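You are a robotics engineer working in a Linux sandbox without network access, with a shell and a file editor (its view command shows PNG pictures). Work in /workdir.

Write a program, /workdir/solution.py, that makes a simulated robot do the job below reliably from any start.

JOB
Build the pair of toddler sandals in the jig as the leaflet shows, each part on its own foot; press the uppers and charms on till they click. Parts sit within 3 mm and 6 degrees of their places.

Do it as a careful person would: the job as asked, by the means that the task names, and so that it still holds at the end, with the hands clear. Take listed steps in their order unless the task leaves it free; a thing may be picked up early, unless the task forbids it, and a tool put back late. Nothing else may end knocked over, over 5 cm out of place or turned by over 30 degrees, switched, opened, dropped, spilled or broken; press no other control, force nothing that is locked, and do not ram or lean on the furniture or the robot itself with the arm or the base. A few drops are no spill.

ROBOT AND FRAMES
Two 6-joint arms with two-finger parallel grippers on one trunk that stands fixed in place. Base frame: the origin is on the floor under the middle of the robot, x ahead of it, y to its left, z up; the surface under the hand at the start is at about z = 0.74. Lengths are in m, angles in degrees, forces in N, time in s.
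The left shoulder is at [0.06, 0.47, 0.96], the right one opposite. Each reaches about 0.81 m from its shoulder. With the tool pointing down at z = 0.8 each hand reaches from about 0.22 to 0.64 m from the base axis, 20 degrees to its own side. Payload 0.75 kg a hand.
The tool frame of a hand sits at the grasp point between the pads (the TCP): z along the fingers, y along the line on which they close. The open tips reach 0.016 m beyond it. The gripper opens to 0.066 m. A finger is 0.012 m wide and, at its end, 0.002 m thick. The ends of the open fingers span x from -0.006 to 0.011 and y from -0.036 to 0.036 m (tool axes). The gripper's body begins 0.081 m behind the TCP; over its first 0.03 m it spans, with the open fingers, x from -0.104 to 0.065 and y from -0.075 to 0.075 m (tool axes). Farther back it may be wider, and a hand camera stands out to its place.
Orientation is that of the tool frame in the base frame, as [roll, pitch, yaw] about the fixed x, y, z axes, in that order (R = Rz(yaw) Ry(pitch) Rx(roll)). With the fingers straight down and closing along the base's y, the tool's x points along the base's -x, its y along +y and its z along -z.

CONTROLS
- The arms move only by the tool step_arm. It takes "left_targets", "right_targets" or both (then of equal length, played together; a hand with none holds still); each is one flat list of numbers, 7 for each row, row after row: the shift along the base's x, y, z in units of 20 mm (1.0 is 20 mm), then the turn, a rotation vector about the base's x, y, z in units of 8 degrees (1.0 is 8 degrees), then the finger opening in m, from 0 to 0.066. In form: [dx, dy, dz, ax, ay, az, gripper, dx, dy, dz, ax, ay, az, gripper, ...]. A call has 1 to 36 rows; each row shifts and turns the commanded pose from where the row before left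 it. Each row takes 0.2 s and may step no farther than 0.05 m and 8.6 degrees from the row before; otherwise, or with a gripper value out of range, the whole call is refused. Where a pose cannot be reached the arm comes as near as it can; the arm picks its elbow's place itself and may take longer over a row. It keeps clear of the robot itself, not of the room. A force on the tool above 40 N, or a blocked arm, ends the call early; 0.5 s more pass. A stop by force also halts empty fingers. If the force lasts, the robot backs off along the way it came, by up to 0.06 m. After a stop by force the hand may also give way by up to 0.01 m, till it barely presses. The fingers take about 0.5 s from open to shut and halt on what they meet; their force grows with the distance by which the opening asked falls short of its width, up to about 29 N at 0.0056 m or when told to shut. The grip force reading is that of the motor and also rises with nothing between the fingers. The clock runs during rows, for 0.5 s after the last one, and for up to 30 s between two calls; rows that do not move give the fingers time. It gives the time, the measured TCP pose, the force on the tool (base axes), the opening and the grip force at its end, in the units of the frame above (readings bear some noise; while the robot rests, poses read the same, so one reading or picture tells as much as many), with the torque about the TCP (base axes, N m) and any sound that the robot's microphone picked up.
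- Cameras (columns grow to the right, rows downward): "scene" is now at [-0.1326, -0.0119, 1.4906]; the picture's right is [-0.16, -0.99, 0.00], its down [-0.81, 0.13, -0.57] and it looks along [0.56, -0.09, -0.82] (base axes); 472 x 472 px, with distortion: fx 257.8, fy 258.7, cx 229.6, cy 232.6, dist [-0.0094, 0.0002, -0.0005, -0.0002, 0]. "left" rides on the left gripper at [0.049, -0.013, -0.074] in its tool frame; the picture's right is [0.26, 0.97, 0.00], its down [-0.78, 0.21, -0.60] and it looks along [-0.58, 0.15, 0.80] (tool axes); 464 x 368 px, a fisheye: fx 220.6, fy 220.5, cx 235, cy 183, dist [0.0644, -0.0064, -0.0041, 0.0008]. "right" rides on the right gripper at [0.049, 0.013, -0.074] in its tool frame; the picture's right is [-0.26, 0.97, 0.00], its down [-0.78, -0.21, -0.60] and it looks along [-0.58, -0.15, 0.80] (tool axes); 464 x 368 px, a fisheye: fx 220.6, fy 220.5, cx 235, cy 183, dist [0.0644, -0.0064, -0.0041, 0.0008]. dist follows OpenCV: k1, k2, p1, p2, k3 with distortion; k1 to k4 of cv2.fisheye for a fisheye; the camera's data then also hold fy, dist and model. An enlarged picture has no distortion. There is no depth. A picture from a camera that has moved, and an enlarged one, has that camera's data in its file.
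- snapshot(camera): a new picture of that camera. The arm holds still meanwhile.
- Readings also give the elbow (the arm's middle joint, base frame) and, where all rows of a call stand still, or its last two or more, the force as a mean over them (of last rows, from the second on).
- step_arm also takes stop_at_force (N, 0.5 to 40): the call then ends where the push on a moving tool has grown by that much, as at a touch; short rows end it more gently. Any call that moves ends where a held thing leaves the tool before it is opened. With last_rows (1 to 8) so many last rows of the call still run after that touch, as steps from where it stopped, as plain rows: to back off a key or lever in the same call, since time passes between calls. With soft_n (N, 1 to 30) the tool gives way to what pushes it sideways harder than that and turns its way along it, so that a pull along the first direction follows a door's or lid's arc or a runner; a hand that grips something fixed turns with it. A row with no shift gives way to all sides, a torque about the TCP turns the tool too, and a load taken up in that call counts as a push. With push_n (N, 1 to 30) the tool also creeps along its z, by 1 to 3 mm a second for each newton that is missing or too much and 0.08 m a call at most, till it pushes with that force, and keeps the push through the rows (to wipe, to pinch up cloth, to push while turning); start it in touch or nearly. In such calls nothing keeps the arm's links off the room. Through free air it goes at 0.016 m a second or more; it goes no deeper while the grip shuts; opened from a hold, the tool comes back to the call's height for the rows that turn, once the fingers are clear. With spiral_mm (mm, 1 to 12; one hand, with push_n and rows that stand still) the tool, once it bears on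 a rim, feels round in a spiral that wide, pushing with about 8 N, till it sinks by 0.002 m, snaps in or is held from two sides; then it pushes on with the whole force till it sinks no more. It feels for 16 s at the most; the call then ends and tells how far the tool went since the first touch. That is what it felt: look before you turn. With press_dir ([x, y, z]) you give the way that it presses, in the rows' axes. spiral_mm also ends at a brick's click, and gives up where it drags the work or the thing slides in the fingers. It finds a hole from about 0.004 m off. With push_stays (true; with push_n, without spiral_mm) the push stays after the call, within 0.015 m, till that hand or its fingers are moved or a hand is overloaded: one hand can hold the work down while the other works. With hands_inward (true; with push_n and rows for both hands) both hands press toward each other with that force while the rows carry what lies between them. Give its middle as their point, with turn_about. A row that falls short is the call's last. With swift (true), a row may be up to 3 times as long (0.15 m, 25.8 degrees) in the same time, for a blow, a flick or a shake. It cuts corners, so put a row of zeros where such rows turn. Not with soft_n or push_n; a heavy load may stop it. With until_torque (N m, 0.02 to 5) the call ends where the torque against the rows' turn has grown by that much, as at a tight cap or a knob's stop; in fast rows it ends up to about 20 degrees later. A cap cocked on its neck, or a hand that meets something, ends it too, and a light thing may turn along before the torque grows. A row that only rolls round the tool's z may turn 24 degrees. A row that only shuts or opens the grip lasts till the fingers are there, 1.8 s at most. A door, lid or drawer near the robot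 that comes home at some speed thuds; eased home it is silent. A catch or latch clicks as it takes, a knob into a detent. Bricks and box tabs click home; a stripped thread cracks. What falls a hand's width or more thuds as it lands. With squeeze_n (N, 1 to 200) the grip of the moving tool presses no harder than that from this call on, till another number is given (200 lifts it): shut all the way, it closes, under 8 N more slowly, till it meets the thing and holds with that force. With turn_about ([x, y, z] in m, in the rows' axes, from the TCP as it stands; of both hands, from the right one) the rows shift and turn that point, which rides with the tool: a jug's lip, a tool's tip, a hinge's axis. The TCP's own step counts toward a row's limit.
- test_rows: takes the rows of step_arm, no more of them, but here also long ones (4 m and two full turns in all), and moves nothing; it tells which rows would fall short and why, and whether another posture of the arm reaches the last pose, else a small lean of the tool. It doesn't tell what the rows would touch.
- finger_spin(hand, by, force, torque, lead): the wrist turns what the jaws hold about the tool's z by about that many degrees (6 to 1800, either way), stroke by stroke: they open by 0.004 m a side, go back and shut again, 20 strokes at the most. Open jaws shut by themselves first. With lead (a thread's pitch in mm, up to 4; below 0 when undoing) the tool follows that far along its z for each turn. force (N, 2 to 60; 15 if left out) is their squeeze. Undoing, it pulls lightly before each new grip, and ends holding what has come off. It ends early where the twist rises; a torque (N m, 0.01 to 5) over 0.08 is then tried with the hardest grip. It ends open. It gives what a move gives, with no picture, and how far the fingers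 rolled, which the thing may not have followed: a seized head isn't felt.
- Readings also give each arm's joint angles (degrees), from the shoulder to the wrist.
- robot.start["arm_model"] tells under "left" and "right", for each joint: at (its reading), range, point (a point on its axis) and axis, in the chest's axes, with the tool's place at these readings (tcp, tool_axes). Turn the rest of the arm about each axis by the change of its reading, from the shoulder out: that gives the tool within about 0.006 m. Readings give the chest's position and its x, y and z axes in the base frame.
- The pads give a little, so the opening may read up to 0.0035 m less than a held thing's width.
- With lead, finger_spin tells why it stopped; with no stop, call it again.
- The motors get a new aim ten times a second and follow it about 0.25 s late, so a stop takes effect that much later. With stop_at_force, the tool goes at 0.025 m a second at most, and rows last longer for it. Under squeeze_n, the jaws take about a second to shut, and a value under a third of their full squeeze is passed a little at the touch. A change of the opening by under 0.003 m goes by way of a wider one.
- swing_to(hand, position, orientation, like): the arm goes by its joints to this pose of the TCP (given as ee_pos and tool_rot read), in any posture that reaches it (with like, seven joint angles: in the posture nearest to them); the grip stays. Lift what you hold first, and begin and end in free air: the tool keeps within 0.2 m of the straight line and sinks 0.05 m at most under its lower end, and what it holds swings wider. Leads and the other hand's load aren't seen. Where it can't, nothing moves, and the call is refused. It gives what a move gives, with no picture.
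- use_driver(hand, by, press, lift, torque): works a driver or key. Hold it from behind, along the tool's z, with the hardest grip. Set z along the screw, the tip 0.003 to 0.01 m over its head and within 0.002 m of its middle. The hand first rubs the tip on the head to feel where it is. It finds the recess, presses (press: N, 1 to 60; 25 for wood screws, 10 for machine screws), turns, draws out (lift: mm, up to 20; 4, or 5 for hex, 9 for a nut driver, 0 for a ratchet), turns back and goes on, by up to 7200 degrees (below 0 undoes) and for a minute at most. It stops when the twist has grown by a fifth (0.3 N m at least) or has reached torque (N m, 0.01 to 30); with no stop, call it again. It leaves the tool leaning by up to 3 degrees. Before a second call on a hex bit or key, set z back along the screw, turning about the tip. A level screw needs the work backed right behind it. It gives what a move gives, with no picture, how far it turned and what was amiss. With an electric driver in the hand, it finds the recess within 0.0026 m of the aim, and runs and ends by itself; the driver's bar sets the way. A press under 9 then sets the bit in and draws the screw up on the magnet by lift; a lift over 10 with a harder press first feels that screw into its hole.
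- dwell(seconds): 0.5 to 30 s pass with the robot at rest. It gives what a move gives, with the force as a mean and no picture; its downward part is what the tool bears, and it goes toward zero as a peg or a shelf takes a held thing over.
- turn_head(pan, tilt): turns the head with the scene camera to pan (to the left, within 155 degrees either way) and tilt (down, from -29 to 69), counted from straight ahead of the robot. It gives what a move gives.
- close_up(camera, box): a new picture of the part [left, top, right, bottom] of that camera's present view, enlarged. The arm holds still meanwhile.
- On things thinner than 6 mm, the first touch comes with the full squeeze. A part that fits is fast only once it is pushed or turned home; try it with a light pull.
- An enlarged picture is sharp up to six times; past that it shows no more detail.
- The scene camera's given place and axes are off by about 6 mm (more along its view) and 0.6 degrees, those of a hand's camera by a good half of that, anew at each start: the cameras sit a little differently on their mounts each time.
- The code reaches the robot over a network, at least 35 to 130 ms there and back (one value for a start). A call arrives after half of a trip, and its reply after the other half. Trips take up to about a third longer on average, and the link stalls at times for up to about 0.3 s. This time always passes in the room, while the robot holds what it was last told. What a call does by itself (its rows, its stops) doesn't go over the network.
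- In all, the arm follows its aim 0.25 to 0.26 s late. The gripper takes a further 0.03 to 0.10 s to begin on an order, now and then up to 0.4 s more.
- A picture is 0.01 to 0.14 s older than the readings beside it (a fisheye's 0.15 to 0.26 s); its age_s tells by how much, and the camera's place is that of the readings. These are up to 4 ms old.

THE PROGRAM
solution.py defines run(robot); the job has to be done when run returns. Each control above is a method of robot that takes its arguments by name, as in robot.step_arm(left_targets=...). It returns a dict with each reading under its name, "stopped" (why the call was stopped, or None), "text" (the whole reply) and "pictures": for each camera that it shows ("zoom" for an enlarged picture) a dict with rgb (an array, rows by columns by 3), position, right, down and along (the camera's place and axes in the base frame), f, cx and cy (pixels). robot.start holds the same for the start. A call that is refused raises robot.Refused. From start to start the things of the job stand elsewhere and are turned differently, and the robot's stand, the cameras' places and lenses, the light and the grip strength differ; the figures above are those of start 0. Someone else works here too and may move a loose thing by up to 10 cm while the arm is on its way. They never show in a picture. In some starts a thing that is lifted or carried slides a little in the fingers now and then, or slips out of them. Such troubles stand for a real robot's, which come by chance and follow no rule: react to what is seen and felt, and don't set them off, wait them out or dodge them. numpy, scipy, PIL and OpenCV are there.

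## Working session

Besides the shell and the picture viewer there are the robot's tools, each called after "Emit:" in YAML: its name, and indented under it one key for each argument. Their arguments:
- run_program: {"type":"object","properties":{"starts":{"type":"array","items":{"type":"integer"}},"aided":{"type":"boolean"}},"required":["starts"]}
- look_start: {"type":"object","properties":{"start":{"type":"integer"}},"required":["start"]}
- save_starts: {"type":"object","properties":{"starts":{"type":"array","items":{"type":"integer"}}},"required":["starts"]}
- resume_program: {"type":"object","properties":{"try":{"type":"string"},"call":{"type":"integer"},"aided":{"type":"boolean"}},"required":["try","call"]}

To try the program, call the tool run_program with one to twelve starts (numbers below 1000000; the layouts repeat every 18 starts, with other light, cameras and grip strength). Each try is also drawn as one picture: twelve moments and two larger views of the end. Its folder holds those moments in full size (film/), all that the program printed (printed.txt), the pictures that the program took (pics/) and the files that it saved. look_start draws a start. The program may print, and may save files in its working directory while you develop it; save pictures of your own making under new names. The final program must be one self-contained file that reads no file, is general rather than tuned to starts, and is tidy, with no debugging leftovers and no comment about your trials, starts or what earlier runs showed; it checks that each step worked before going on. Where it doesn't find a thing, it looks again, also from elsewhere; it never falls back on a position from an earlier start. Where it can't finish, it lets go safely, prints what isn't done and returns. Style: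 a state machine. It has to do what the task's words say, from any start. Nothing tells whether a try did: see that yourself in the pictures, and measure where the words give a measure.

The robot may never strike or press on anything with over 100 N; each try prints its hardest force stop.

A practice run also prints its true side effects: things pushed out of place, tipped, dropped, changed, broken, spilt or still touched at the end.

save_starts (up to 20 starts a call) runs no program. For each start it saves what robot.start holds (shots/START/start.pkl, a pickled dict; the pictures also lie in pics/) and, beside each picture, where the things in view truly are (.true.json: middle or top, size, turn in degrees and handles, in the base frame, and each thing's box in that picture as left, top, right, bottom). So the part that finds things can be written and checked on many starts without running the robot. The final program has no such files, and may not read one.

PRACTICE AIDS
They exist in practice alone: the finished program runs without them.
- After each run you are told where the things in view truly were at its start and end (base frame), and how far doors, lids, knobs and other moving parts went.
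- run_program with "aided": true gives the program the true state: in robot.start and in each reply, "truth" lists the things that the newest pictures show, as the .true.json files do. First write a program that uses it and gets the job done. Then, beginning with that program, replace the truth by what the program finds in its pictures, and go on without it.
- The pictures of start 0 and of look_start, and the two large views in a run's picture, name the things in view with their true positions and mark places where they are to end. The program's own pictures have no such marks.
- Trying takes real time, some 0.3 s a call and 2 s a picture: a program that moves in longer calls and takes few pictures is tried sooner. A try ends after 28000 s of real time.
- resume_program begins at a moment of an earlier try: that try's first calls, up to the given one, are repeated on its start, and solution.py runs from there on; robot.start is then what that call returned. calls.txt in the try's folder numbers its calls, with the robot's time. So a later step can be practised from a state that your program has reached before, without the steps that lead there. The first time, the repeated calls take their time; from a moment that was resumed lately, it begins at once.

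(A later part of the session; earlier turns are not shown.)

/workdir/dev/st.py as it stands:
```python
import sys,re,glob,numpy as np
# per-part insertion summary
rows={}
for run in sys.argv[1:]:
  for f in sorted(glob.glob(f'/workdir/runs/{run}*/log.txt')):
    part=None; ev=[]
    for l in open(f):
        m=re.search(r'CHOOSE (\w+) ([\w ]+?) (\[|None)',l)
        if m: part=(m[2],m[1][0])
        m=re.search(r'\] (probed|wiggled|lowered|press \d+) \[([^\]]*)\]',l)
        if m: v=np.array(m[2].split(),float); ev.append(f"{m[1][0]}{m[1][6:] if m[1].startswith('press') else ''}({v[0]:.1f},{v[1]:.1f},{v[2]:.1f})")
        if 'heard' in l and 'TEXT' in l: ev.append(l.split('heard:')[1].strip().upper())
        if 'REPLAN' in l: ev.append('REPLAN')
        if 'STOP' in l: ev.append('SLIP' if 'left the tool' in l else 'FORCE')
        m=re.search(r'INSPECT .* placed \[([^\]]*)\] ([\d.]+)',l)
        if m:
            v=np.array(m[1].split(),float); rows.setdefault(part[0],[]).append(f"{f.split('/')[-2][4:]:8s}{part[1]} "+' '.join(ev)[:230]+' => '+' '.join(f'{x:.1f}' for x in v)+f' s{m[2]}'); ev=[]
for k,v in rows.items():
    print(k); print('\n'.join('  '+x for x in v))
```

```bash
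cd /workdir; cat src/50_kinematics.py src/60_bench.py; cat dev/harness.py dev/mk.py dev/order.py; cat src/params.json; cat /tmp/v.py
```

```text
# ---------------------------------------------------------------- kinematics
# Joint angles are in degrees: waist, shoulder, elbow, forearm roll, wrist pitch, wrist roll.

SIDES = {'left': 1, 'right': -1}
UPPER_ARM, FOREARM, HAND, CRANK = 0.30594, 0.300, 0.1998, 11.31
SHOULDER = np.array([0.06, 0.47, 0.96])


def tool_at(side, q):
    waist = turn('z', -side * q[0])
    forearm = waist @ turn('y', q[1] + q[2])
    R = forearm @ turn('z', -side * q[3]) @ turn('y', q[4]) @ turn('z', -side * q[5])
    upper_arm = waist @ turn('y', q[1] + CRANK)
    return pose(SHOULDER * (1, side, 1) + UPPER_ARM * upper_arm[:, 2] + FOREARM * forearm[:, 2] + HAND * R[:, 2], R)


def joints_at(side, T):
    """Joint angles for one tool pose or an array of them; not a number where a pose is out of reach."""
    R = T[..., :3, :3]
    x, y, z = np.moveaxis(T[..., :3, 3] - HAND * R[..., 2] - SHOULDER * (1, side, 1), -1, 0)
    cosine = (x * x + y * y + z * z - UPPER_ARM ** 2 - FOREARM ** 2) / (2 * UPPER_ARM * FOREARM)
    bend = np.arccos(np.where(np.abs(cosine) <= 1, cosine, np.nan))
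    waist = np.arctan2(y, x)
    lean = np.arctan2(np.hypot(x, y), z) - np.arctan2(FOREARM * np.sin(bend), UPPER_ARM + FOREARM * np.cos(bend))
    cw, sw, cp, sp = (f(a)[..., None] for a in (waist, lean + bend) for f in (np.cos, np.sin))
    ahead, across = cw * R[..., 0, :] + sw * R[..., 1, :], cw * R[..., 1, :] - sw * R[..., 0, :]
    under, along = cp * ahead - sp * R[..., 2, :], sp * ahead + cp * R[..., 2, :]
    q = [-side * waist, lean, bend, -side * np.arctan2(across[..., 2], under[..., 2]),
         np.arccos(np.clip(along[..., 2], -1, 1)), -side * np.arctan2(along[..., 1], -along[..., 0])]
    return np.degrees(np.stack(q, -1)) + (0, -CRANK, CRANK, 0, 0, 0)


def levers(q):
    """The pull of gravity on each joint, about 1 at its greatest."""
    s1, s2, s3, s4 = np.sin(np.radians([q[1] + CRANK, q[1] + q[2], q[3], q[4]]))
    c2, c3, c4 = np.cos(np.radians([q[1] + q[2], q[3], q[4]]))
    elbow = 0.88 * s2 + 0.12 * (s2 * c4 + c2 * s4 * c3)
    return np.array([0, 0.62 * s1 + 0.38 * elbow, elbow, -s2 * s4 * s3, s2 * c4 * c3 + c2 * s4, 0])


def jacobian(side, q):
    """Shift (m) and turn (rad) of the tool, in the base's axes, for a degree of each joint."""
    T = tool_at(side, q)
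    columns = []
    for step in np.eye(6) * 0.01:
        moved = tool_at(side, q + step)
        columns.append(np.r_[moved[:3, 3] - T[:3, 3], untwist(moved @ inverse(T))[3:]] / 0.01)
    return np.array(columns).T


# ---------------------------------------------------------------- the bench and what lies on it

# the leaflet's steps in their order, and its charms: the foot and the upper that each one goes on
STEPS = ('outsole', 'midsole', 'ball cushion', 'heel cushion', 'footbed', 'toe cap', 'heel cup', 'strap')
CHARM_PLACES = {'clover': ('L', 'toe cap'), 'star': ('L', 'strap'), 'flower': ('R', 'toe cap'), 'heart': ('R', 'strap')}
SEARCH_ORDER = (('grey', ('jig',)), ('navy', ('toe cap', 'heel cup')), ('orange', ('strap',)), ('teal', ('footbed',)),
                ('cyan', UPPERS), ('brown', ('outsole',)), ('white', ('midsole',)), ('yellow', ('ball cushion', 'star')),
                ('purple', ('heel cushion',)), ('green', ('clover',)), ('pink', ('flower',)), ('red', ('heart',)))


class Part:
    """A thing of the job. T is its pose in the room, or None while that is not known."""

    def __init__(self, kind, foot):
        self.kind, self.foot = kind, foot
        self.shape = (kind, foot if foot in feet_of(kind) else 'L')
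        self.mesh = mesh_for(*self.shape)
        self.name = kind if kind == 'jig' else {'L': 'left ', 'R': 'right '}[foot] + kind
        self.T, self.state = None, 'loose'
        self.seen, self.support = 0, 0.0
        self.examined, self.tries = False, 0

    def middle(self):
        return apply(self.T, self.mesh.middle)

    def doubt(self, in_focus):
        """How far a new picture may correct its pose."""
        if self.kind == 'jig':
            return None
        yaw = np.degrees(1 / (self.mesh.radius / MM))
        if self.state == 'placed':
            return flat_doubt(self.T, 1.5, 2 * yaw, 1.5, yaw) if in_focus else flat_doubt(self.T, 0.4, 0.4 * yaw)
        return flat_doubt(self.T, 3, 3 * yaw) if in_focus else flat_doubt(self.T, 1, yaw)


class Bench:
    """The table as the scene camera shows it."""

    def __init__(self, robot):
        self.robot = robot
        self.jig = Part('jig', 'L')
        self.parts = [Part(kind, foot) for kind in STEPS for foot in 'LR']
        self.parts += [Part(kind, foot) for kind, (foot, _) in CHARM_PLACES.items()]
        self.table = self.leaflet = None

    def part(self, kind, foot):
        return next(p for p in self.parts if (p.kind, p.foot) == (kind, foot))

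    def known(self):
        return [p for p in [self.jig] + self.parts if p.T is not None and p.state != 'held']

    def furniture(self):
        """Outlines and heights of the robot's own stand and of the leaflet."""
        blocks = [(np.array([(-0.1, -1), (0.18, -1), (0.18, 1), (-0.1, 1)]), 0.83)]
        blocks += [(oval((SHOULDER[0], SHOULDER[1] * side), 0.11), 1.05) for side in SIDES.values()]
        if self.leaflet is not None:
            a, b = self.leaflet
            along = (a - b) / np.linalg.norm(a - b)
            back = np.array([along[1], -along[0]])
            a, b = a + 0.012 * along - 0.008 * back, b - 0.012 * along - 0.008 * back
            blocks.append((np.array([a, b, b + 0.17 * back, a + 0.17 * back]), TABLE + 0.33))
        return blocks

    def seat(self, part):
        """Where a part belongs, given where the things that bear it are."""
        if part.kind in CHARMS:
            upper = self.part(CHARM_PLACES[part.kind][1], part.foot)
            return upper.T @ pose(UP * S[upper.kind + ' stud'][2] * MM)
        mirror = np.array([1 if part.foot == 'L' else -1, 1, 1]) * MM
        if part.kind == 'outsole':
            _, _, thick, foot_x, foot_y, _ = S['jig']
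            return self.jig.T @ pose(mirror * (-foot_x, foot_y, thick))
        xy = {'ball cushion': S['ball hole'], 'heel cushion': S['heel hole'], 'toe cap': S['toe cap stud'],
              'strap': S['strap stud'], 'heel cup': pegs()[2].mean(0)}.get(part.kind, (0, 0))
        sole = 'footbed' if part.kind in UPPERS else 'outsole' if part.kind == 'midsole' else 'midsole'
        return self.part(sole, part.foot).T @ pose(mirror * (*xy[:2], 0 if part.kind in CUSHIONS else THICK))

    def seats(self, part):
        """All poses at which a part may be let go over its seat. A cushion falls the rest of the way into its hole."""
        fall = 5.4 * MM if part.kind in CUSHIONS else 0
        return np.array([self.seat(part) @ flat(0, 0, fall, yaw) for yaw in range(0, 360, KINDS[part.kind][1])])

    def seat_near(self, part, T):
        return min((self.seat(part) @ flat(0, 0, 0, yaw) for yaw in range(0, 360, KINDS[part.kind][1])), key=lambda seat: gap(seat, T)[1])

    def overview(self, pan, tilt):
        """Turns the head and finds the table and the leaflet."""
        self.robot.turn_head(pan=pan, tilt=tilt)
        self.view = Picture(self.robot.snapshot(camera='scene')['pictures']['scene'])
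        self.eye, self.view.mount = self.view.stated, np.eye(4)
        self.table, self.leaflet = find_furniture(self.view, self.eye)

    def zoom(self, point, half):
        """An enlarged picture of what lies within `half` of a point."""
        side = half * self.view.sharpness(self.eye, point)
        centre = np.clip(self.view.where(self.eye, point), side, self.view.size - side)
        reply = self.robot.close_up(camera='scene', box=np.r_[centre - side, centre + side].tolist())
        picture = Picture(reply['pictures']['zoom'], self.view.gain)
        picture.mount = inverse(self.view.stated) @ picture.stated
        return picture

    def on_table(self, picture):
        """The pixels that show the table's top or what lies on it, without the leaflet."""
        pixels = np.mgrid[:picture.size[1], :picture.size[0]][::-1].transpose(1, 2, 0)
        xy = picture.ground(self.eye, pixels[::4, ::4], TABLE + 0.005)[..., :2]
        inside = depth_inside(self.table, xy) > 0.008
        if self.leaflet is not None:
            inside &= depth_inside(np.r_[self.leaflet, self.leaflet[::-1] * 2 - self.eye[:2, 3]], xy) < -0.015
        return cv2.resize(inside.astype(np.uint8), tuple(picture.size), interpolation=cv2.INTER_NEAREST) > 0

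    def tiles(self):
        along = np.linspace(self.table[:, 1].min() + 0.17, self.table[:, 1].max() - 0.17, 4)
        return [(self.table[:, 0].mean() - 0.06, y, TABLE) for y in along]

    def search(self, wanted, spots):
        """Looks for some parts round some spots of the table; gives the pictures in which it found them."""
        for part in wanted:
            part.T, part.examined = None, False
        tiles = [self.zoom(np.array(spot), 0.26) for spot in spots]
        bodies = [Body(p.mesh, p.T, mute=True) for p in self.known()]
        free = [self.on_table(tile) & ~outline_mask(tile, self.eye, bodies, 2) for tile in tiles]
        sightings, pictures = [], []
        for colour, kinds in SEARCH_ORDER:
            parts = [p for p in wanted if p.kind in kinds]
            shapes = list(dict.fromkeys(p.shape for p in parts))
            for tile, spot, unexplained in zip(tiles, spots, free):
                mask = tile.colour_map(COLOUR[colour]) > 0.5
                for _ in range(6):
                    if sum(any(seen[s].score > 0.75 for s in shapes if s in seen) for seen in sightings) >= len(parts):
                        break
                    radius = min(p.mesh.radius for p in parts)
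                    scale = radius * tile.sharpness(self.eye, spot)
                    found = blobs(mask & unexplained, 0.12 * scale ** 2)
                    if not found:
                        break
                    mask &= cv2.circle(np.ones(mask.shape, np.uint8), tuple(map(int, found[0])), int(scale / 2), 0, -1) > 0
                    point = tile.ground(self.eye, found[0], TABLE + parts[0].mesh.middle[2])
                    picture = self.zoom(point, max(0.15, 1.5 * radius))
                    matches = self.matches(picture, shapes, point, 0.01 + 0.7 * radius, bodies)
                    if matches:
                        best = max(matches.values(), key=lambda body: body.score)
                        bodies.append(Body(best.mesh, best.T, mute=True))
                        sightings.append(matches)
                        pictures.append(picture)
                        for other, pixels in zip(tiles, free):
                            pixels &= ~outline_mask(other, self.eye, [best], 3)
        scores = np.array([[seen[p.shape].score if p.shape in seen else 0 for seen in sightings] for p in wanted])
        for i, j in zip(*linear_sum_assignment(scores, maximize=True)):
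            if scores[i, j]:
                wanted[i].T = sightings[j][wanted[i].shape].T
        self.sightings = sightings  #LOG
        return pictures

    def matches(self, picture, shapes, point, span, bodies):
        """Those of some shapes that fit the picture near a point, other than where something known lies."""
        near = [b for b in bodies if np.linalg.norm(b.middle() - point) < b.mesh.radius + 2 * span + 0.06]
        found = {shape: identify(picture, self.eye, *shape, point[:2], span, near) for shape in shapes}
        return {shape: body for shape, body in found.items() if body and body.score > 0.5
                and all(np.linalg.norm(body.middle() - b.middle()) > 0.4 * min(b.mesh.radius, body.mesh.radius) for b in near)}

    def calibrate(self, pictures, reaches):
        """Sets the scene camera so that the parts, whose sizes are known, all lie on the table."""
        parts = self.known()
        poses = [flat(*p.T[:2, 3], TABLE, yaw_of(p.T)) for p in parts]
        bodies = [Body(p.mesh, T, flat_doubt(T, 20, 3)) for p, T in zip(parts, poses)]
        self.eye, _ = fit(pictures, self.eye, spread(4, 6, 0.6, 0.6), bodies, reaches, spacing=6)
        for part, body in zip(parts, bodies):
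            part.T = body.T
        self.table, self.leaflet = find_furniture(self.view, self.eye)
        return bodies

    def survey(self):
        self.overview(0, 52)
        pictures = self.search([self.jig], self.tiles()[1:3])
        self.calibrate(pictures, (12, 8, 5, 3, 2.5))
        pictures = self.search(self.parts, self.tiles())
        self.calibrate(pictures[::2], (4, 3, 2.5, 2.5))
        return pictures
import pickle, glob, os, sys, traceback
np.set_printoptions(precision=2,suppress=True,linewidth=220)
MOVES=[]
cv2.setNumThreads(1)
TNAME={'instep strap':'strap'}
def _kind(name):
    if name.endswith('cushion'): return name,None
    if 'charm' in name: return next((c for c in CHARMS if c in name),name),None
    if name.split()[0] not in ('left','right'): return name,None
    k=name.split(' ',1)[1]; return TNAME.get(k,k),name[0].upper()
class Spy:
    def __init__(s,robot): s._r=robot; s.calls=0; s.start=robot.start; s.Refused=robot.Refused; s.time=robot.start['time']; s.truth=None; s.keys=set(robot.start); s.trail=[]
    def __getattr__(s,name):
        f=getattr(s._r,name)
        def g(**k):
            s.calls+=1; r=f(**k); s.time=r.get('time',s.time)
            if r.get('truth') is not None and r.get('pictures'): s.truth=r['truth']
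            new={k for k in set(r)-s.keys if 'times' not in k and 'joints allow' not in k and 'mean' not in k and k!='taken'}
            if new: print('NEW KEYS',{n:str(r[n])[:100] for n in new}); s.keys|=new
            for l in r.get('text','').split('\n'):
                if any(w in l for w in ('click','sound','heard','thud','slip')): print(f'   [{s.calls}] TEXT',l[:200])
            if r.get('stopped'): print(f'   [{s.calls}] STOP',r['stopped'])
            return r
        return g
class DevJob(Job):
    nlook=0
    def log(s,*a): print(f'[{s.spy.calls} {s.spy.time:.0f}s {time.time()-s.t0:.0f}r]',*a,flush=True)
    def off(s,D):
        d=untwist(D); return np.r_[d[:3]/MM,np.degrees(d[3:])]
    def true_of(s,p,T):
        tr=s.spy.truth
        if not tr: return None
        if isinstance(tr,dict): tr=tr.get('things',tr)
        c=[t for t in tr if _kind(t['name'])[0]==p.kind and _kind(t['name'])[1] in (None,p.foot)]
        if not c: return None
        m=apply(T,p.mesh.middle); return min(c,key=lambda t:np.linalg.norm(np.array(t['centre'])-m))
    def vs_truth(s,p,T):
        t=s.true_of(p,T)
        if t is None: return ''
        m=apply(T,p.mesh.middle)
        return f"true-est {(np.array(t['centre'])-m)/MM} yaw {wrap(t['yaw']-yaw_of(T),KINDS[p.kind][1]):.1f} tilt {t['tilt']}"
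    def log_look(s,arm,pictures,expected,eye,bodies,subject,blur):
        msg=f"look#{s.nlook} {arm.hand} blur {blur:.1f} d {s.off(inverse(expected[0])@eye)} "+' '.join(f"{p.foot}{p.kind[:4]}:{b.support:.2f}/{b.seen}" for p,b in bodies.items() if b.seen>10 and p is not subject)
        if subject in bodies:
            b=bodies[subject]
            if b.carried: msg+=f"\n      held {b.support:.2f}/{b.seen} moved {s.off(inverse(arm.hold)@b.T)} {s.vs_truth(subject,eye@b.T)}"
            else: msg+=f"\n      focus {b.support:.2f}/{b.seen} moved {s.off(inverse(subject.T)@b.T)} {s.vs_truth(subject,b.T)}"
        s.log(msg)
        D=dict(pics=[{k:v for k,v in p.__dict__.items() if k not in('rgb','_maps')} for p in pictures],expected=expected,eye=eye,q=arm.q,hand=arm.hand,width=arm.width,truth=s.spy.truth,
               parts=[(p.kind,p.foot,p.shape,p.state,p.T,b.T,b.doubt) for p,b in bodies.items() if not b.carried],focus=subject and not arm.held and (subject.kind,subject.foot),
               held=arm.held and (arm.held.shape,arm.hold,bodies[arm.held].T,bodies[arm.held].doubt),calls=s.spy.calls)
        os.makedirs('looks',exist_ok=True); pickle.dump(D,open(f'looks/{s.nlook:03d}.pkl','wb')); s.nlook+=1
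    PLAIN=(np.ndarray,int,float,str,bool,type(None),np.floating,np.integer,np.bool_)
    def dump(s):
        pl=lambda o:{k:v for k,v in o.__dict__.items() if isinstance(v,s.PLAIN)}
        b=s.bench
        D=dict(time=s.spy.time,calls=s.spy.calls,job={k:v for k,v in pl(s).items() if k!='t0'},bench=pl(b),view={k:v for k,v in b.view.__dict__.items() if k!='_maps'},parts=[pl(p) for p in [b.jig]+b.parts],arms=[pl(a) for a in s.arms],
               pos=[a.reply[a.hand+'_ee_pos'] for a in s.arms],arm=s.arm and s.arm.hand)
        os.makedirs('states',exist_ok=True); pickle.dump(D,open(f'states/{s.spy.calls:04d}.pkl','wb')); pickle.dump(MOVES,open('moves.pkl','wb'))
    def restore(s,start):
        best=None
        for f in sorted(glob.glob('/workdir/runs/*/states/*.pkl'),key=os.path.getmtime)[::-1][:400]:
            D=pickle.load(open(f,'rb'))
            e=abs(D['time']-start['time'])/1000+min(np.linalg.norm(np.subtract(p,start[h+'_ee_pos'])) for p,h in zip(D['pos'],SIDES) if h==(D['arm'] or 'left'))
            if best is None or e<best[0]-1e-9: best=(e,f,D)
        e,f,D=best; print('RESTORE',f,e); b=s.bench
        s.__dict__.update(D['job']); b.__dict__.update(D['bench']); b.view=Picture.__new__(Picture); b.view.__dict__.update(D['view'],_maps={})
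        b.jig.__dict__.update(D['parts'][0])
        for d in D['parts'][1:]: b.part(d['kind'],d['foot']).__dict__.update(d)
        if int(f.split('/')[3][:3])<=20:
            for p in b.parts:
                if p.T is not None and p.kind=='toe cap': p.T=p.T@pose(np.array([-0.3*(1 if p.foot=='L' else -1),-2.4,0])*MM)
        for a,d in zip(s.arms,D['arms']): a.__dict__.update(d); a.take(start)
        s.spy.calls=D['calls']; s.arm=next((a for a in s.arms if a.hand==D['arm']),None)
    def choose(s):
        s.dump()
        if STOP_AFTER and s.bench.part(*STOP_AFTER).state=='placed': return s.finish
        if ORDER: s.bench.parts=sorted(s.bench.parts,key=lambda p:ORDER(p,s))
        return Job.choose(s)
STOP_AFTER=None; ORDER=None
def run(robot):
    spy=Spy(robot)
    if robot.start['time']>0.5: spy.start=dict(robot.start,pictures=pickle.load(open('/workdir/shots/0/start.pkl','rb'))['pictures'])
    job=DevJob(spy); job.spy=spy; job.t0=time.time()
    out=sys.stdout; sys.stdout=open('log.txt','w',buffering=1)
    try:
        if robot.start['time']>0.5:
            job.restore(robot.start); job.prepare=job.choose
        job.run()
    except Exception: traceback.print_exc(file=sys.stdout); traceback.print_exc(file=out,limit=-3)
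    sys.stdout=out; print(open('log.txt').read().strip().split('\n')[-1][:300])
    pickle.dump(MOVES,open('moves.pkl','wb'))
import sys,glob,json,numpy as np
# usage: mk.py upto extra files or =code lines...
upto=int(sys.argv[1])
txt=''.join(open(f).read() for f in sorted(glob.glob('/workdir/src/[0-9]*.py')) if int(f.split('/')[-1][:2])<=upto)
P=json.load(open('/workdir/src/params.json'))
txt=txt.replace('#PARAMS','S = {k: np.array(v, float) for k, v in '+repr(P)+'.items()}')
for f in sys.argv[2:]: txt+='\n\n'+(f[1:]+'\n' if f[0]=='=' else open(f).read())
open('/workdir/solution.py','w').write(txt)
compile(txt,'solution.py','exec')
def ORDER(p,s):
    if not hasattr(s,'first'):
        b=s.bench; far=b.part('footbed','L').T[0,3]>0.68
        s.first='L' if far else 'R'
    return (p.foot!=s.first,(STEPS+tuple(CHARMS)).index(p.kind))
_choose=DevJob.choose
def _c(s):
    if hasattr(s,'first') and all(p.state=='placed' for p in s.bench.parts if p.foot==s.first): s.dump(); return s.finish
    return _choose(s)
DevJob.choose=_c
{"outline": [-2.879, -79.934, 7.807, -78.964, 15.178, -75.285, 21.128, -69.018, 24.603, -60.855, 24.225, -52.542, 22.764, -44.672, 22.065, -36.732, 21.587, -28.781, 21.501, -20.847, 21.85, -13.139, 23.583, -5.484, 26.002, 2.019, 28.571, 9.639, 30.721, 17.57, 31.461, 25.795, 31.391, 33.886, 31.257, 41.81, 30.969, 49.821, 30.709, 57.933, 29.021, 66.141, 24.846, 73.37, 18.036, 77.99, 10.18, 79.669, 2.177, 79.638, -5.495, 78.232, -12.707, 75.105, -18.994, 70.617, -23.942, 64.933, -27.217, 58.14, -28.707, 50.55, -29.596, 42.673, -30.72, 34.801, -31.205, 26.94, -31.086, 19.058, -30.418, 11.117, -29.366, 3.255, -28.261, -4.644, -27.168, -12.587, -26.51, -20.628, -25.946, -28.646, -25.501, -36.668, -25.072, -44.673, -24.817, -52.657, -24.217, -60.417, -21.584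, -67.785, -16.377, -73.875, -11.764, -76.901], "pegs": [-23.457, 46.651, 25.143, 46.766, -24.031, 5.759, 21.644, 5.761, -19.095, -50.136, 18.182, -50.381], "peg": [2.222, 28.048, 30.818, 2.628], "ball hole": [0.048, 28.743, 14.555, 15.567], "heel hole": [0.14, -52.123, 11.591, 13.58], "ball cushion": [13.7, 14.7], "heel cushion": [10.8, 12.8], "star": [11.32, 10.966, 10.062, 8.806, 7.556, 6.568, 6.207], "flower": [11.0, 10.895, 10.587, 10.098, 9.46, 8.717, 7.92], "clover": [10.99, 10.893, 10.65, 10.242, 9.628, 8.827, 7.117], "heart": [0.655, 0.65, 0.0], "socket": [5.376, 8.303], "stud": [7.5, 2.0, 3.5, 5.0], "toe cap": [38.493, -30.586, 30.967, 28.498, 50.024, -28.952, 30.379, 28.17, 60.357, -26.655, 29.834, 25.72, 68.638, -19.931, 27.033, 21.161, 74.603, -13.339, 22.867, 13.649, 79.725, 0.51, 11.119, 1.207], "toe cap shell": [2.88, 2.71, 1.292, 0.49], "toe cap stud": [0.8, 50.75, 30.0], "strap": [-7.809000000000001, -27.665, 22.856, 39.913, 7.601999999999999, -29.599, 27.453, 38.665, 18.948, -30.897, 30.785, 36.742], "strap shell": [2.909, 2.337, 1.366, 1.426], "strap stud": [0.0, 5.76, 40.0], "heel cup": [-27.184, -40.923, 26.212, -26.058, -44.939, 28.837, -26.007, -52.986, 32.89, -25.349, -61.181, 36.602, -22.372, -68.839, 38.194, -16.688, -74.953, 39.456, -9.218, -79.193, 40.393, -0.799, -80.146, 40.623, 7.588, -78.947, 40.346, 14.819, -74.822, 39.642, 20.399, -68.586, 38.27, 23.501, -60.673, 36.619, 23.15, -52.646, 32.921, 21.522, -44.821, 29.002, 20.202, -34.932, 22.566, 20.554, -28.286, 16.814], "heel cup shell": [3.034, 1.059, -2.184], "jig": [109.798, 109.496, 9.782, 56.506, 5.205, 0.379], "jig line": [0.815], "jig pins": [-44.1, 88.7, -91.1, 49.2, -20.7, 49.2, -86.9, -34.8, -29.1, -34.8, -50.9, -78.8, 56.5, 88.7, 20.7, 49.2, 91.1, 49.2, 29.1, -34.8, 86.9, -34.8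, 61.5, -78.8], "jig pin": [3.5, 0.0, 3.5, 5.0, 1.2, 9.0], "jig letters": [-28.262, -93.785, 23.992, 24.925, -0.177, -29.516, -93.992, 24.173, 24.32, -0.131], "sole letter L": [-1.399, -21.736, 18.059, 18.764, -0.123], "sole letter R": [-2.49, -21.971, 17.198, 17.625, 0.007], "toe cap letters L": [-16.069, 50.823, 12.349, 9.925, 0.98, 17.967, 50.958, 12.352, 10.07, 0.426], "toe cap letters R": [-16.607, 50.781, 10.697, 8.486, 0.926, 17.644, 50.693, 10.643, 8.329, -0.011], "strap letters L": [-17.521, 5.603999999999999, 12.356, 9.122, -0.802, 15.957, 5.603, 12.351, 11.346, 2.521], "strap letters R": [-17.727, 5.4799999999999995, 10.873, 8.091, -0.157, 15.302, 5.651, 10.624, 9.231, 1.42], "heel cup letter L": [-2.871, 19.133, 19.633, 17.587, 0.079], "heel cup letter R": [-1.773, 18.802, 17.56, 20.32, 0.116], "finger": [16.516, -1.875, 7.832, -0.004, 2.166, -22.446, -16.341, 15.438, 4.078, 19.705, -36.338, -21.478, 18.319, 5.515, 25.053, -41.444, -23.346, 23.207, 6.034, 25.375, -45.703, -24.885, 26.517, 6.479, 25.836, -50.321, -26.697, 26.894, 6.984, 26.31, -54.283, -26.414, 25.095, 7.404, 26.753, -57.017, -24.014, 22.183, 7.97, 27.057, -58.503, -19.394, 18.408, 7.85, 26.938, -80.4, -19.279, 18.523, 7.85, 26.938], "glyph L": [-7.289, -10.16, 7.187, -10.175, 7.178, -6.668, -3.169, -6.639, -3.005, 10.037, -7.147, 10.016], "glyph R": [-9.259, -10.038, -4.875, -10.02, -4.94, -2.414, -0.236, -2.496, 4.363, -10.063, 9.253, -10.029, 3.906, -1.719, 6.88, 0.151, 8.128, 3.986, 7.021, 7.62, 4.412, 9.535, 0.814, 10.068, -9.292, 10.029], "glyph R eye": [-4.959, 0.922, 0.609, 0.97, 2.937, 1.633, 3.832, 3.806, 2.992, 5.956, 0.392, 6.624, -4.966, 6.671]}exec(open('/workdir/dev/lib.py').read())
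def sphere(n=2000):
    k=np.arange(n)+0.5; z=1-2*k/n; r=np.sqrt(1-z*z); a=k*np.pi*(3-5**0.5)
    return np.c_[r*np.cos(a),r*np.sin(a),z]
U=np.r_[[UP,-UP],sphere()]
near=np.argsort(-(U@U.T),axis=1)[:,:12]
for kind in ('toe cap','heel cup','strap','ball cushion','heel cushion','clover','star','flower','heart','outsole','midsole'):
    m=mesh_for(kind,'L'); c=m.cloud(1.5*MM)[0].mean(0)
    h=-((m.vertices-c)@U.T).min(0)
    to=near[np.arange(len(U)),h[near].argmin(1)]
    for _ in range(7): to=to[to]
    e,n=np.unique(to,return_counts=True)
    print(kind,'com',c/MM)
    for i in np.argsort(-n): 
        if n[i]>8: print('    ',U[e[i]],'tilt %.0f az %.0f h %.1f share %.2f'%(np.degrees(np.arccos(U[e[i],2])),np.degrees(np.arctan2(U[e[i],1],U[e[i],0])),h[e[i]]/MM,n[i]/len(U)))
```

```bash
cd /workdir; grep -h "TEXT\|STOP\|NEW KEYS" runs/020_start*/log.txt | sed 's/\[[0-9]*\]//' | sort | uniq -c | sort -rn | head -30; python3 dev/st.py 020 | head -90
```

```text
     32     TEXT heard: snap
     13     TEXT heard: pop
     10     STOP stopped in row 7 (right hand): the force on the tool passed its limit at 49 N (the readings are from after the stop); the commanded pose is now the measured one
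      7     STOP stopped in row 7 (right hand): the force on the tool passed its limit at 51 N (the readings are from after the stop); the commanded pose is now the measured one
      7     STOP stopped in row 7 (right hand): the force on the tool passed its limit at 50 N (the readings are from after the stop); the commanded pose is now the measured one
      5     STOP stopped in row 7 (right hand): the force on the tool passed its limit at 48 N (the readings are from after the stop); the commanded pose is now the measured one
      4 NEW KEYS {'heard': 'snap'}
      4     STOP stopped in row 8 (right hand): the force on the tool passed its limit at 42 N (the readings are from after the stop); the commanded pose is now the measured one
      4     STOP stopped in row 7 (right hand): the force on the tool passed its limit at 53 N (the readings are from after the stop); the commanded pose is now the measured one
      4     STOP stopped in row 7 (right hand): the force on the tool passed its limit at 52 N (the readings are from after the stop); the commanded pose is now the measured one
      3     TEXT heard: snap, pop
      3     STOP stopped in row 8 (right hand): the force on the tool passed its limit at 45 N (the readings are from after the stop); the commanded pose is now the measured one
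      3     STOP stopped in row 7 (right hand): the force on the tool passed its limit at 56 N (the readings are from after the stop); the commanded pose is now the measured one
      3     STOP stopped in row 7 (right hand): the force on the tool passed its limit at 47 N (the readings are from after the stop); the commanded pose is now the measured one
      2     STOP stopped in row 8 (right hand): the force on the tool passed its limit at 50 N (the readings are from after the stop); the commanded pose is now the measured one
      2     STOP stopped in row 8 (right hand): the force on the tool passed its limit at 46 N (the readings are from after the stop); the commanded pose is now the measured one
      2     STOP stopped in row 8 (right hand): the force on the tool passed its limit at 44 N (the readings are from after the stop); the commanded pose is now the measured one
      2     STOP stopped in row 8 (right hand): the force on the tool passed its limit at 43 N (the readings are from after the stop); the commanded pose is now the measured one
      2     STOP stopped in row 7 (right hand): the force on the tool passed its limit at 55 N (the readings are from after the stop); the commanded pose is now the measured one
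      2     STOP stopped in row 7 (right hand): the force on the tool passed its limit at 46 N (the readings are from after the stop); the commanded pose is now the measured one
      2     STOP stopped in row 6 (right hand): the force on the tool passed its limit at 54 N (the readings are from after the stop); the commanded pose is now the measured one
      1 NEW KEYS {'stops so far': '1, the hardest at 43 N', 'stopped in row 7 (right hand)': 'the force on the tool passed its limit at 43 N (the readings are from after the stop); the commanded'}
      1 NEW KEYS {'stops so far': '1, the hardest at 40 N', 'stopped in row 8 (right hand)': 'the force on the tool passed its limit at 40 N (the readings are from after the stop); the commanded'}
      1 NEW KEYS {'stopped in row 8 (right hand)': 'the force on the tool passed its limit at 49 N (the readings are from after the stop); the commanded'}
      1 NEW KEYS {'stopped in row 8 (right hand)': 'the force on the tool passed its limit at 45 N (the readings are from after the stop); the commanded'}
      1 NEW KEYS {'stopped in row 7 (right hand)': 'the held thing left the tool; the commanded pose is now the measured one'}
      1 NEW KEYS {'stopped in row 7 (right hand)': 'the force on the tool passed its limit at 49 N (the readings are from after the stop); the commanded', 'stops so far': '1, the hardest at 49 N'}
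      1 NEW KEYS {'stopped in row 7 (right hand)': 'the force on the tool passed its limit at 41 N (the readings are from after the stop); the commanded', 'stops so far': '1, the hardest at 41 N'}
      1 NEW KEYS {'stopped in row 6 (right hand)': 'the force on the tool passed its limit at 54 N (the readings are from after the stop); the commanded'}
      1 NEW KEYS {'stopped in row 11 (right hand)': 'the held thing left the tool; the commanded pose is now the measured one'}
outsole
  start2  l p(-1.1,-0.1,-7.0) l(-0.5,-0.0,1.4) => -0.4 0.8 -0.2 -0.1 -0.0 0.1 s0.92
  start2  r REPLAN p(0.1,0.1,-4.7) l(0.9,0.0,4.4) => -0.2 0.5 -0.1 0.3 -0.3 0.7 s0.96
  start4  l p(0.2,-0.3,-5.5) l(1.0,1.3,2.1) => -0.6 -0.8 -0.4 0.2 -0.2 0.2 s0.94
  start4  r p(0.4,0.0,-4.8) l(0.7,0.1,3.6) => -0.1 0.7 -0.0 -0.1 0.2 0.8 s0.97
  start5  l p(0.0,0.2,-5.0) l(0.5,0.4,2.5) => -0.6 2.8 2.9 2.0 -0.4 0.5 s0.95
  start5  r p(1.0,0.4,-4.5) l(0.9,-0.1,3.5) => 0.3 0.2 -1.1 -0.1 -0.8 0.2 s0.98
  start7  l p(-0.1,-0.1,-6.7) l(-0.3,0.3,0.8) => -0.4 0.7 0.0 -0.2 0.0 -0.0 s0.96
  start7  r p(-0.0,-0.1,-5.1) l(0.1,-0.1,3.6) => -0.2 0.1 -0.4 0.4 -0.3 0.7 s0.97
midsole
  start2  l p(0.1,-0.0,-7.6) l(0.1,-0.0,0.7) => 0.2 0.2 1.5 -0.1 -0.3 -0.0 s0.96
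  start2  r REPLAN REPLAN p(0.8,0.4,-1.0) w(-2.3,-0.2,-5.1) p(-0.8,-0.3,-6.4) l(-0.8,0.1,0.1) => -0.7 0.3 1.5 -0.2 -0.1 -0.1 s0.98
  start4  l p(-0.6,0.0,-7.2) l(-1.1,-0.8,1.0) => 0.9 -1.2 1.1 -0.2 -0.1 0.1 s0.96
  start4  r REPLAN p(0.0,0.1,-5.9) l(0.6,0.6,1.0) => -0.1 -0.7 1.7 -0.2 0.0 -0.1 s0.98
  start5  l p(1.8,0.5,1.3) w(-3.5,-1.3,-2.3) p(-2.9,-0.7,-6.5) l(-2.9,-0.9,0.8) => 0.8 -1.4 0.5 -0.3 0.1 -0.2 s0.96
  start5  r REPLAN p(1.1,0.4,-0.1) w(-2.5,0.5,-4.4) p(-1.2,0.9,-6.5) l(-0.5,0.2,0.5) => -0.2 0.7 1.3 -0.1 0.1 -0.0 s0.98
  start7  l REPLAN p(-0.5,0.3,-2.1) w(-2.6,-1.8,-7.8) p(-0.6,-0.4,-5.6) l(-0.6,-0.0,1.2) => 0.1 0.4 1.4 -0.2 0.2 -0.4 s0.97
  start7  r p(0.6,1.6,-0.5) w(-2.9,0.1,-5.1) p(-0.8,0.6,-6.3) l(0.0,0.4,1.4) => -0.9 0.8 1.1 -0.3 -0.2 0.3 s0.98
ball cushion
  start2  l w(-1.5,-0.6,-3.9) p(-0.2,-0.3,-3.5) l(0.3,0.0,-0.0) => -0.4 0.7 0.3 -0.1 0.6 -0.2 s0.89
  start2  r w(-1.7,-1.1,-3.2) p(-0.4,0.2,-3.5) l(-0.3,0.1,-0.7) => 0.5 -0.8 0.4 0.3 0.1 1.5 s0.79
  start4  l w(-0.2,-0.9,-3.3) p(0.6,-0.7,-3.5) l(0.2,-0.7,-0.4) => -1.0 0.3 1.2 -0.7 1.1 0.3 s0.95
  start4  r w(-1.2,-1.6,-3.9) p(0.7,-0.2,-3.4) l(0.6,0.2,-0.8) => -0.3 0.7 1.0 1.2 -1.2 -3.0 s0.87
  start5  l w(-0.8,-0.7,-3.4) p(-0.5,-0.5,-3.5) l(-0.4,-0.5,-1.0) => -0.5 -0.8 0.3 0.3 -0.3 0.4 s1.0
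  start5  r w(-1.1,0.2,-2.8) p(-0.2,0.5,-3.0) l(-0.3,0.2,-0.3) => -0.4 0.8 1.1 -0.3 0.7 -2.4 s0.97
  start7  l w(-1.1,-1.6,-3.1) p(-0.2,-1.1,-3.7) l(0.1,0.1,-0.6) => 0.7 -0.3 1.2 0.3 -0.0 2.6 s0.45
  start7  r w(-1.2,-1.5,-3.2) p(-0.2,-1.7,-3.6) l(-0.1,-1.5,-0.8) => 1.3 -0.5 1.3 -1.1 -3.2 1.4 s0.99
heel cushion
  start2  l w(-0.6,-0.2,-4.3) p(0.2,0.1,-4.0) l(0.5,-0.4,-1.3) => -0.0 0.8 0.1 -0.8 -0.2 -1.6 s0.56
  start2  r w(0.0,-1.7,-0.4) p(1.7,-0.4,-0.3) w(0.4,0.3,-0.7) p(0.8,0.5,-0.7) w(1.1,-1.1,0.0) p(2.0,-1.2,-0.5) w(1.8,-1.6,-0.5) p(2.5,-0.6,-0.6) w(0.6,-1.5,0.4) p(2.5,-0.5,-0.6) w(2.3,-0.4,-0.4) p(2.4,-0.3,-0.5) w(1.5,-2.5,0.3) p(2.2,-2.3,-0. => 0.9 -0.2 0.1 0.2 0.8 -0.2 s0.45
  start4  l w(-0.5,-1.1,-2.5) p(0.9,0.4,-2.3) l(0.5,0.1,0.5) => -0.5 -0.1 0.9 -0.1 -1.0 -2.7 s0.66
  start4  r w(-1.0,-0.7,-3.0) p(0.2,0.6,-3.4) l(0.2,-0.4,-0.1) => -0.7 1.2 -0.1 -0.9 -0.5 -5.2 s0.84
  start5  l w(-1.4,-0.7,-3.7) p(-0.3,-0.3,-4.0) l(0.2,1.0,-1.3) => -0.1 0.7 1.0 -0.3 0.4 0.2 s0.99
  start5  r w(-0.8,-0.9,-4.0) p(-0.1,0.4,-4.2) l(-0.4,0.6,-0.1) => 0.7 -0.4 0.6 -0.3 1.6 -1.0 s0.98
  start7  l REPLAN SLIP w(-0.5,-0.9,-3.7) p(-0.2,0.2,-3.5) l(0.8,-0.2,-1.1) => 0.5 -0.8 0.5 1.1 0.8 -0.3 s0.87
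  start7  r w(0.1,-0.1,-2.4) p(-0.1,-0.1,-3.4) l(-0.2,-0.1,0.0) => -0.3 -0.1 -0.1 -0.2 -1.7 -2.3 s0.99
footbed
  start2  l p(1.8,1.8,-1.1) w(-2.3,-0.9,-8.5) p(-1.4,-0.5,-7.6) l(-1.5,0.1,-0.5) => -0.3 -0.3 -0.2 -0.3 0.1 -0.1 s0.97
  start2  r p(1.6,1.0,-0.0) w(-2.1,-0.2,-5.8) p(-2.5,-0.2,-9.7) l(-0.7,0.0,0.3) => -0.3 0.7 1.4 0.1 -0.2 -0.0 s0.96
  start4  l p(0.6,0.2,-1.2) w(0.4,2.0,-6.0) p(0.7,0.2,-6.8) l(0.7,0.7,1.9) => -0.7 0.2 0.7 -0.1 -0.1 0.5 s0.98
  start4  r p(0.3,0.7,-4.5) l(0.2,0.3,2.4) => -0.1 -1.4 0.7 0.1 -0.2 -0.2 s0.97
  start5  l REPLAN p(2.0,2.7,0.6) w(-2.3,-1.5,-5.5) p(-1.7,-0.8,-5.6) l(-1.9,0.2,1.2) => 0.1 -0.4 0.8 0.2 0.3 -0.2 s0.96
  start5  r p(0.5,-0.1,-1.8) w(-1.1,-0.6,-4.8) p(0.3,0.0,-6.3) l(-0.2,0.0,1.3) => 0.6 -0.0 0.6 0.1 -0.3 -0.2 s0.97
  start7  l p(-0.5,0.6,-1.0) w(-1.2,-0.2,-5.6) p(-0.7,0.3,-5.3) l(-0.8,0.1,1.3) => -0.7 0.2 1.1 -0.3 0.3 -0.1 s0.96
  start7  r p(1.0,0.3,0.7) w(-1.1,-1.0,-3.4) p(-0.8,-0.9,-7.9) l(-0.3,-1.1,1.4) => -0.0 0.1 0.4 -0.3 -0.3 0.3 s0.95
toe cap
  start2  l p(1.5,0.9,0.3) SNAP w(-2.1,-1.0,-5.7) p(-1.2,-0.9,-5.7) => 2.5 -0.9 1.5 -0.5 -0.6 -0.3 s0.92
  start2  r p(1.1,0.7,-1.1) w(-1.6,-0.9,-5.7) p(-0.6,-0.3,-5.9) SNAP p5(-1.1,-0.6,-0.3) => -0.5 -0.0 0.4 0.1 1.1 -0.6 s0.93
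  start4  l p(0.5,0.3,-4.2) SNAP p5(1.0,-0.0,1.2) => 1.1 0.6 1.8 0.1 -0.0 -0.1 s0.89
  start4  r p(0.7,0.9,-4.4) SNAP p5(0.9,1.2,1.4) => -0.7 0.2 0.7 -0.7 0.8 0.1 s0.85
  start5  l p(1.0,1.4,-0.4) SNAP w(-1.8,-0.5,-5.6) p(-0.9,-0.2,-5.7) => 1.1 0.2 1.6 0.4 -0.2 0.4 s0.93
  start5  r p(2.3,1.2,-0.6) w(-1.5,-0.1,-4.0) SNAP p(-1.2,-0.1,-6.1) => -0.2 0.1 0.7 0.5 0.2 -0.1 s0.94
  start7  l p(1.9,1.8,0.7) w(-0.3,-1.0,-4.1) p(0.2,-0.8,-4.5) SNAP p5(-0.5,-1.5,1.6) => 1.9 -0.2 1.6 0.6 -0.1 -0.3 s0.94
  start7  r p(0.5,0.4,-1.5) w(0.2,-0.2,-4.4) p(0.3,-0.6,-4.5) SNAP p5(-0.2,-0.8,0.9) => 0.9 0.4 0.9 0.7 0.1 -0.8 s0.94
heel cup
  start2  l p(1.5,0.5,-1.0) w(-1.1,-1.8,-6.0) SNAP p(-1.3,-1.4,-6.9) => 1.0 -0.3 -0.3 -0.1 -0.2 -0.1 s0.64
  start2  r p(-0.0,1.0,-2.6) SNAP w(-1.6,0.7,-6.0) p(0.1,1.1,-5.6) => -1.0 0.6 0.5 0.3 0.3 0.5 s0.69
  start4  l p(1.2,0.6,-5.4) SNAP p5(1.5,0.3,0.3) => 0.6 0.4 0.1 -0.0 -0.1 0.4 s0.59
  start4  r p(0.3,0.7,-4.0) SNAP p5(0.3,0.3,1.3) => -1.4 0.1 1.8 0.0 -0.2 1.2 s0.67
  start5  l p(2.4,1.8,0.2) SNAP w(0.1,0.1,-5.5) p(0.3,0.1,-5.7) => 1.0 -0.3 0.3 0.1 0.1 -0.2 s0.69
  start5  r p(-0.3,0.2,-5.3) SNAP p5(-0.4,0.2,0.5) => -0.5 -0.6 1.5 0.3 -0.3 0.6 s0.7
  start7  l p(1.9,1.8,0.8) w(-0.7,-0.6,-4.1) p(0.1,0.4,-1.9) SNAP w(-0.3,-0.4,-5.3) p(0.0,-0.2,-5.0) => 0.5 -0.0 0.5 0.6 0.5 -0.1 s0.72
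  start7  r p(0.2,0.1,-4.9) SNAP p5(-0.2,-0.5,0.8) => -0.7 -0.6 1.7 -0.1 -0.5 0.5 s0.62
strap
  start2  l p(1.1,0.5,-1.4) w(-2.0,-0.9,-6.1) p(-0.5,0.2,-5.0) p5(-1.0,0.1,0.4) SNAP p10(-1.6,-0.3,-0.1) => 0.2 -0.1 1.6 -0.3 -0.5 0.3 s0.83
  start2  r p(1.4,0.8,-2.1) w(-1.3,0.1,-5.1) p(0.4,-0.4,-4.8) SNAP p5(-0.4,-0.5,0.7) => 0.3 0.6 1.4 -0.3 -0.1 -0.2 s0.82
  start4  l p(2.0,0.2,-1.6) w(2.6,-1.0,-4.1) SNAP p(2.6,-0.6,-4.2) => 0.6 0.7 1.5 -1.1 -0.5 -0.2 s0.78
  start4  r p(1.4,1.0,-3.6) SNAP p5(1.4,1.1,1.7) => 0.2 0.1 1.4 -0.3 -0.5 0.2 s0.79
  start5  l p(0.3,0.4,-4.8) SNAP p5(-0.3,-0.2,0.8) => 0.4 0.3 0.8 -0.7 -0.1 -0.1 s0.9
  start5  r p(0.3,0.8,-3.8) p5(-0.4,0.6,0.8) p10(-0.3,0.4,0.3) SNAP => -0.4 0.3 1.1 -0.4 0.5 -0.1 s0.87
  start7  l SNAP p(-0.2,-0.7,-5.6) => 0.2 0.2 1.0 -0.7 -0.2 0.1 s0.87
  start7  r p(1.3,0.7,-2.4) SNAP w(-1.3,-0.5,-5.2) p(0.3,0.1,-5.4) => -0.1 0.5 0.8 -0.5 -0.2 -0.1 s0.85
```

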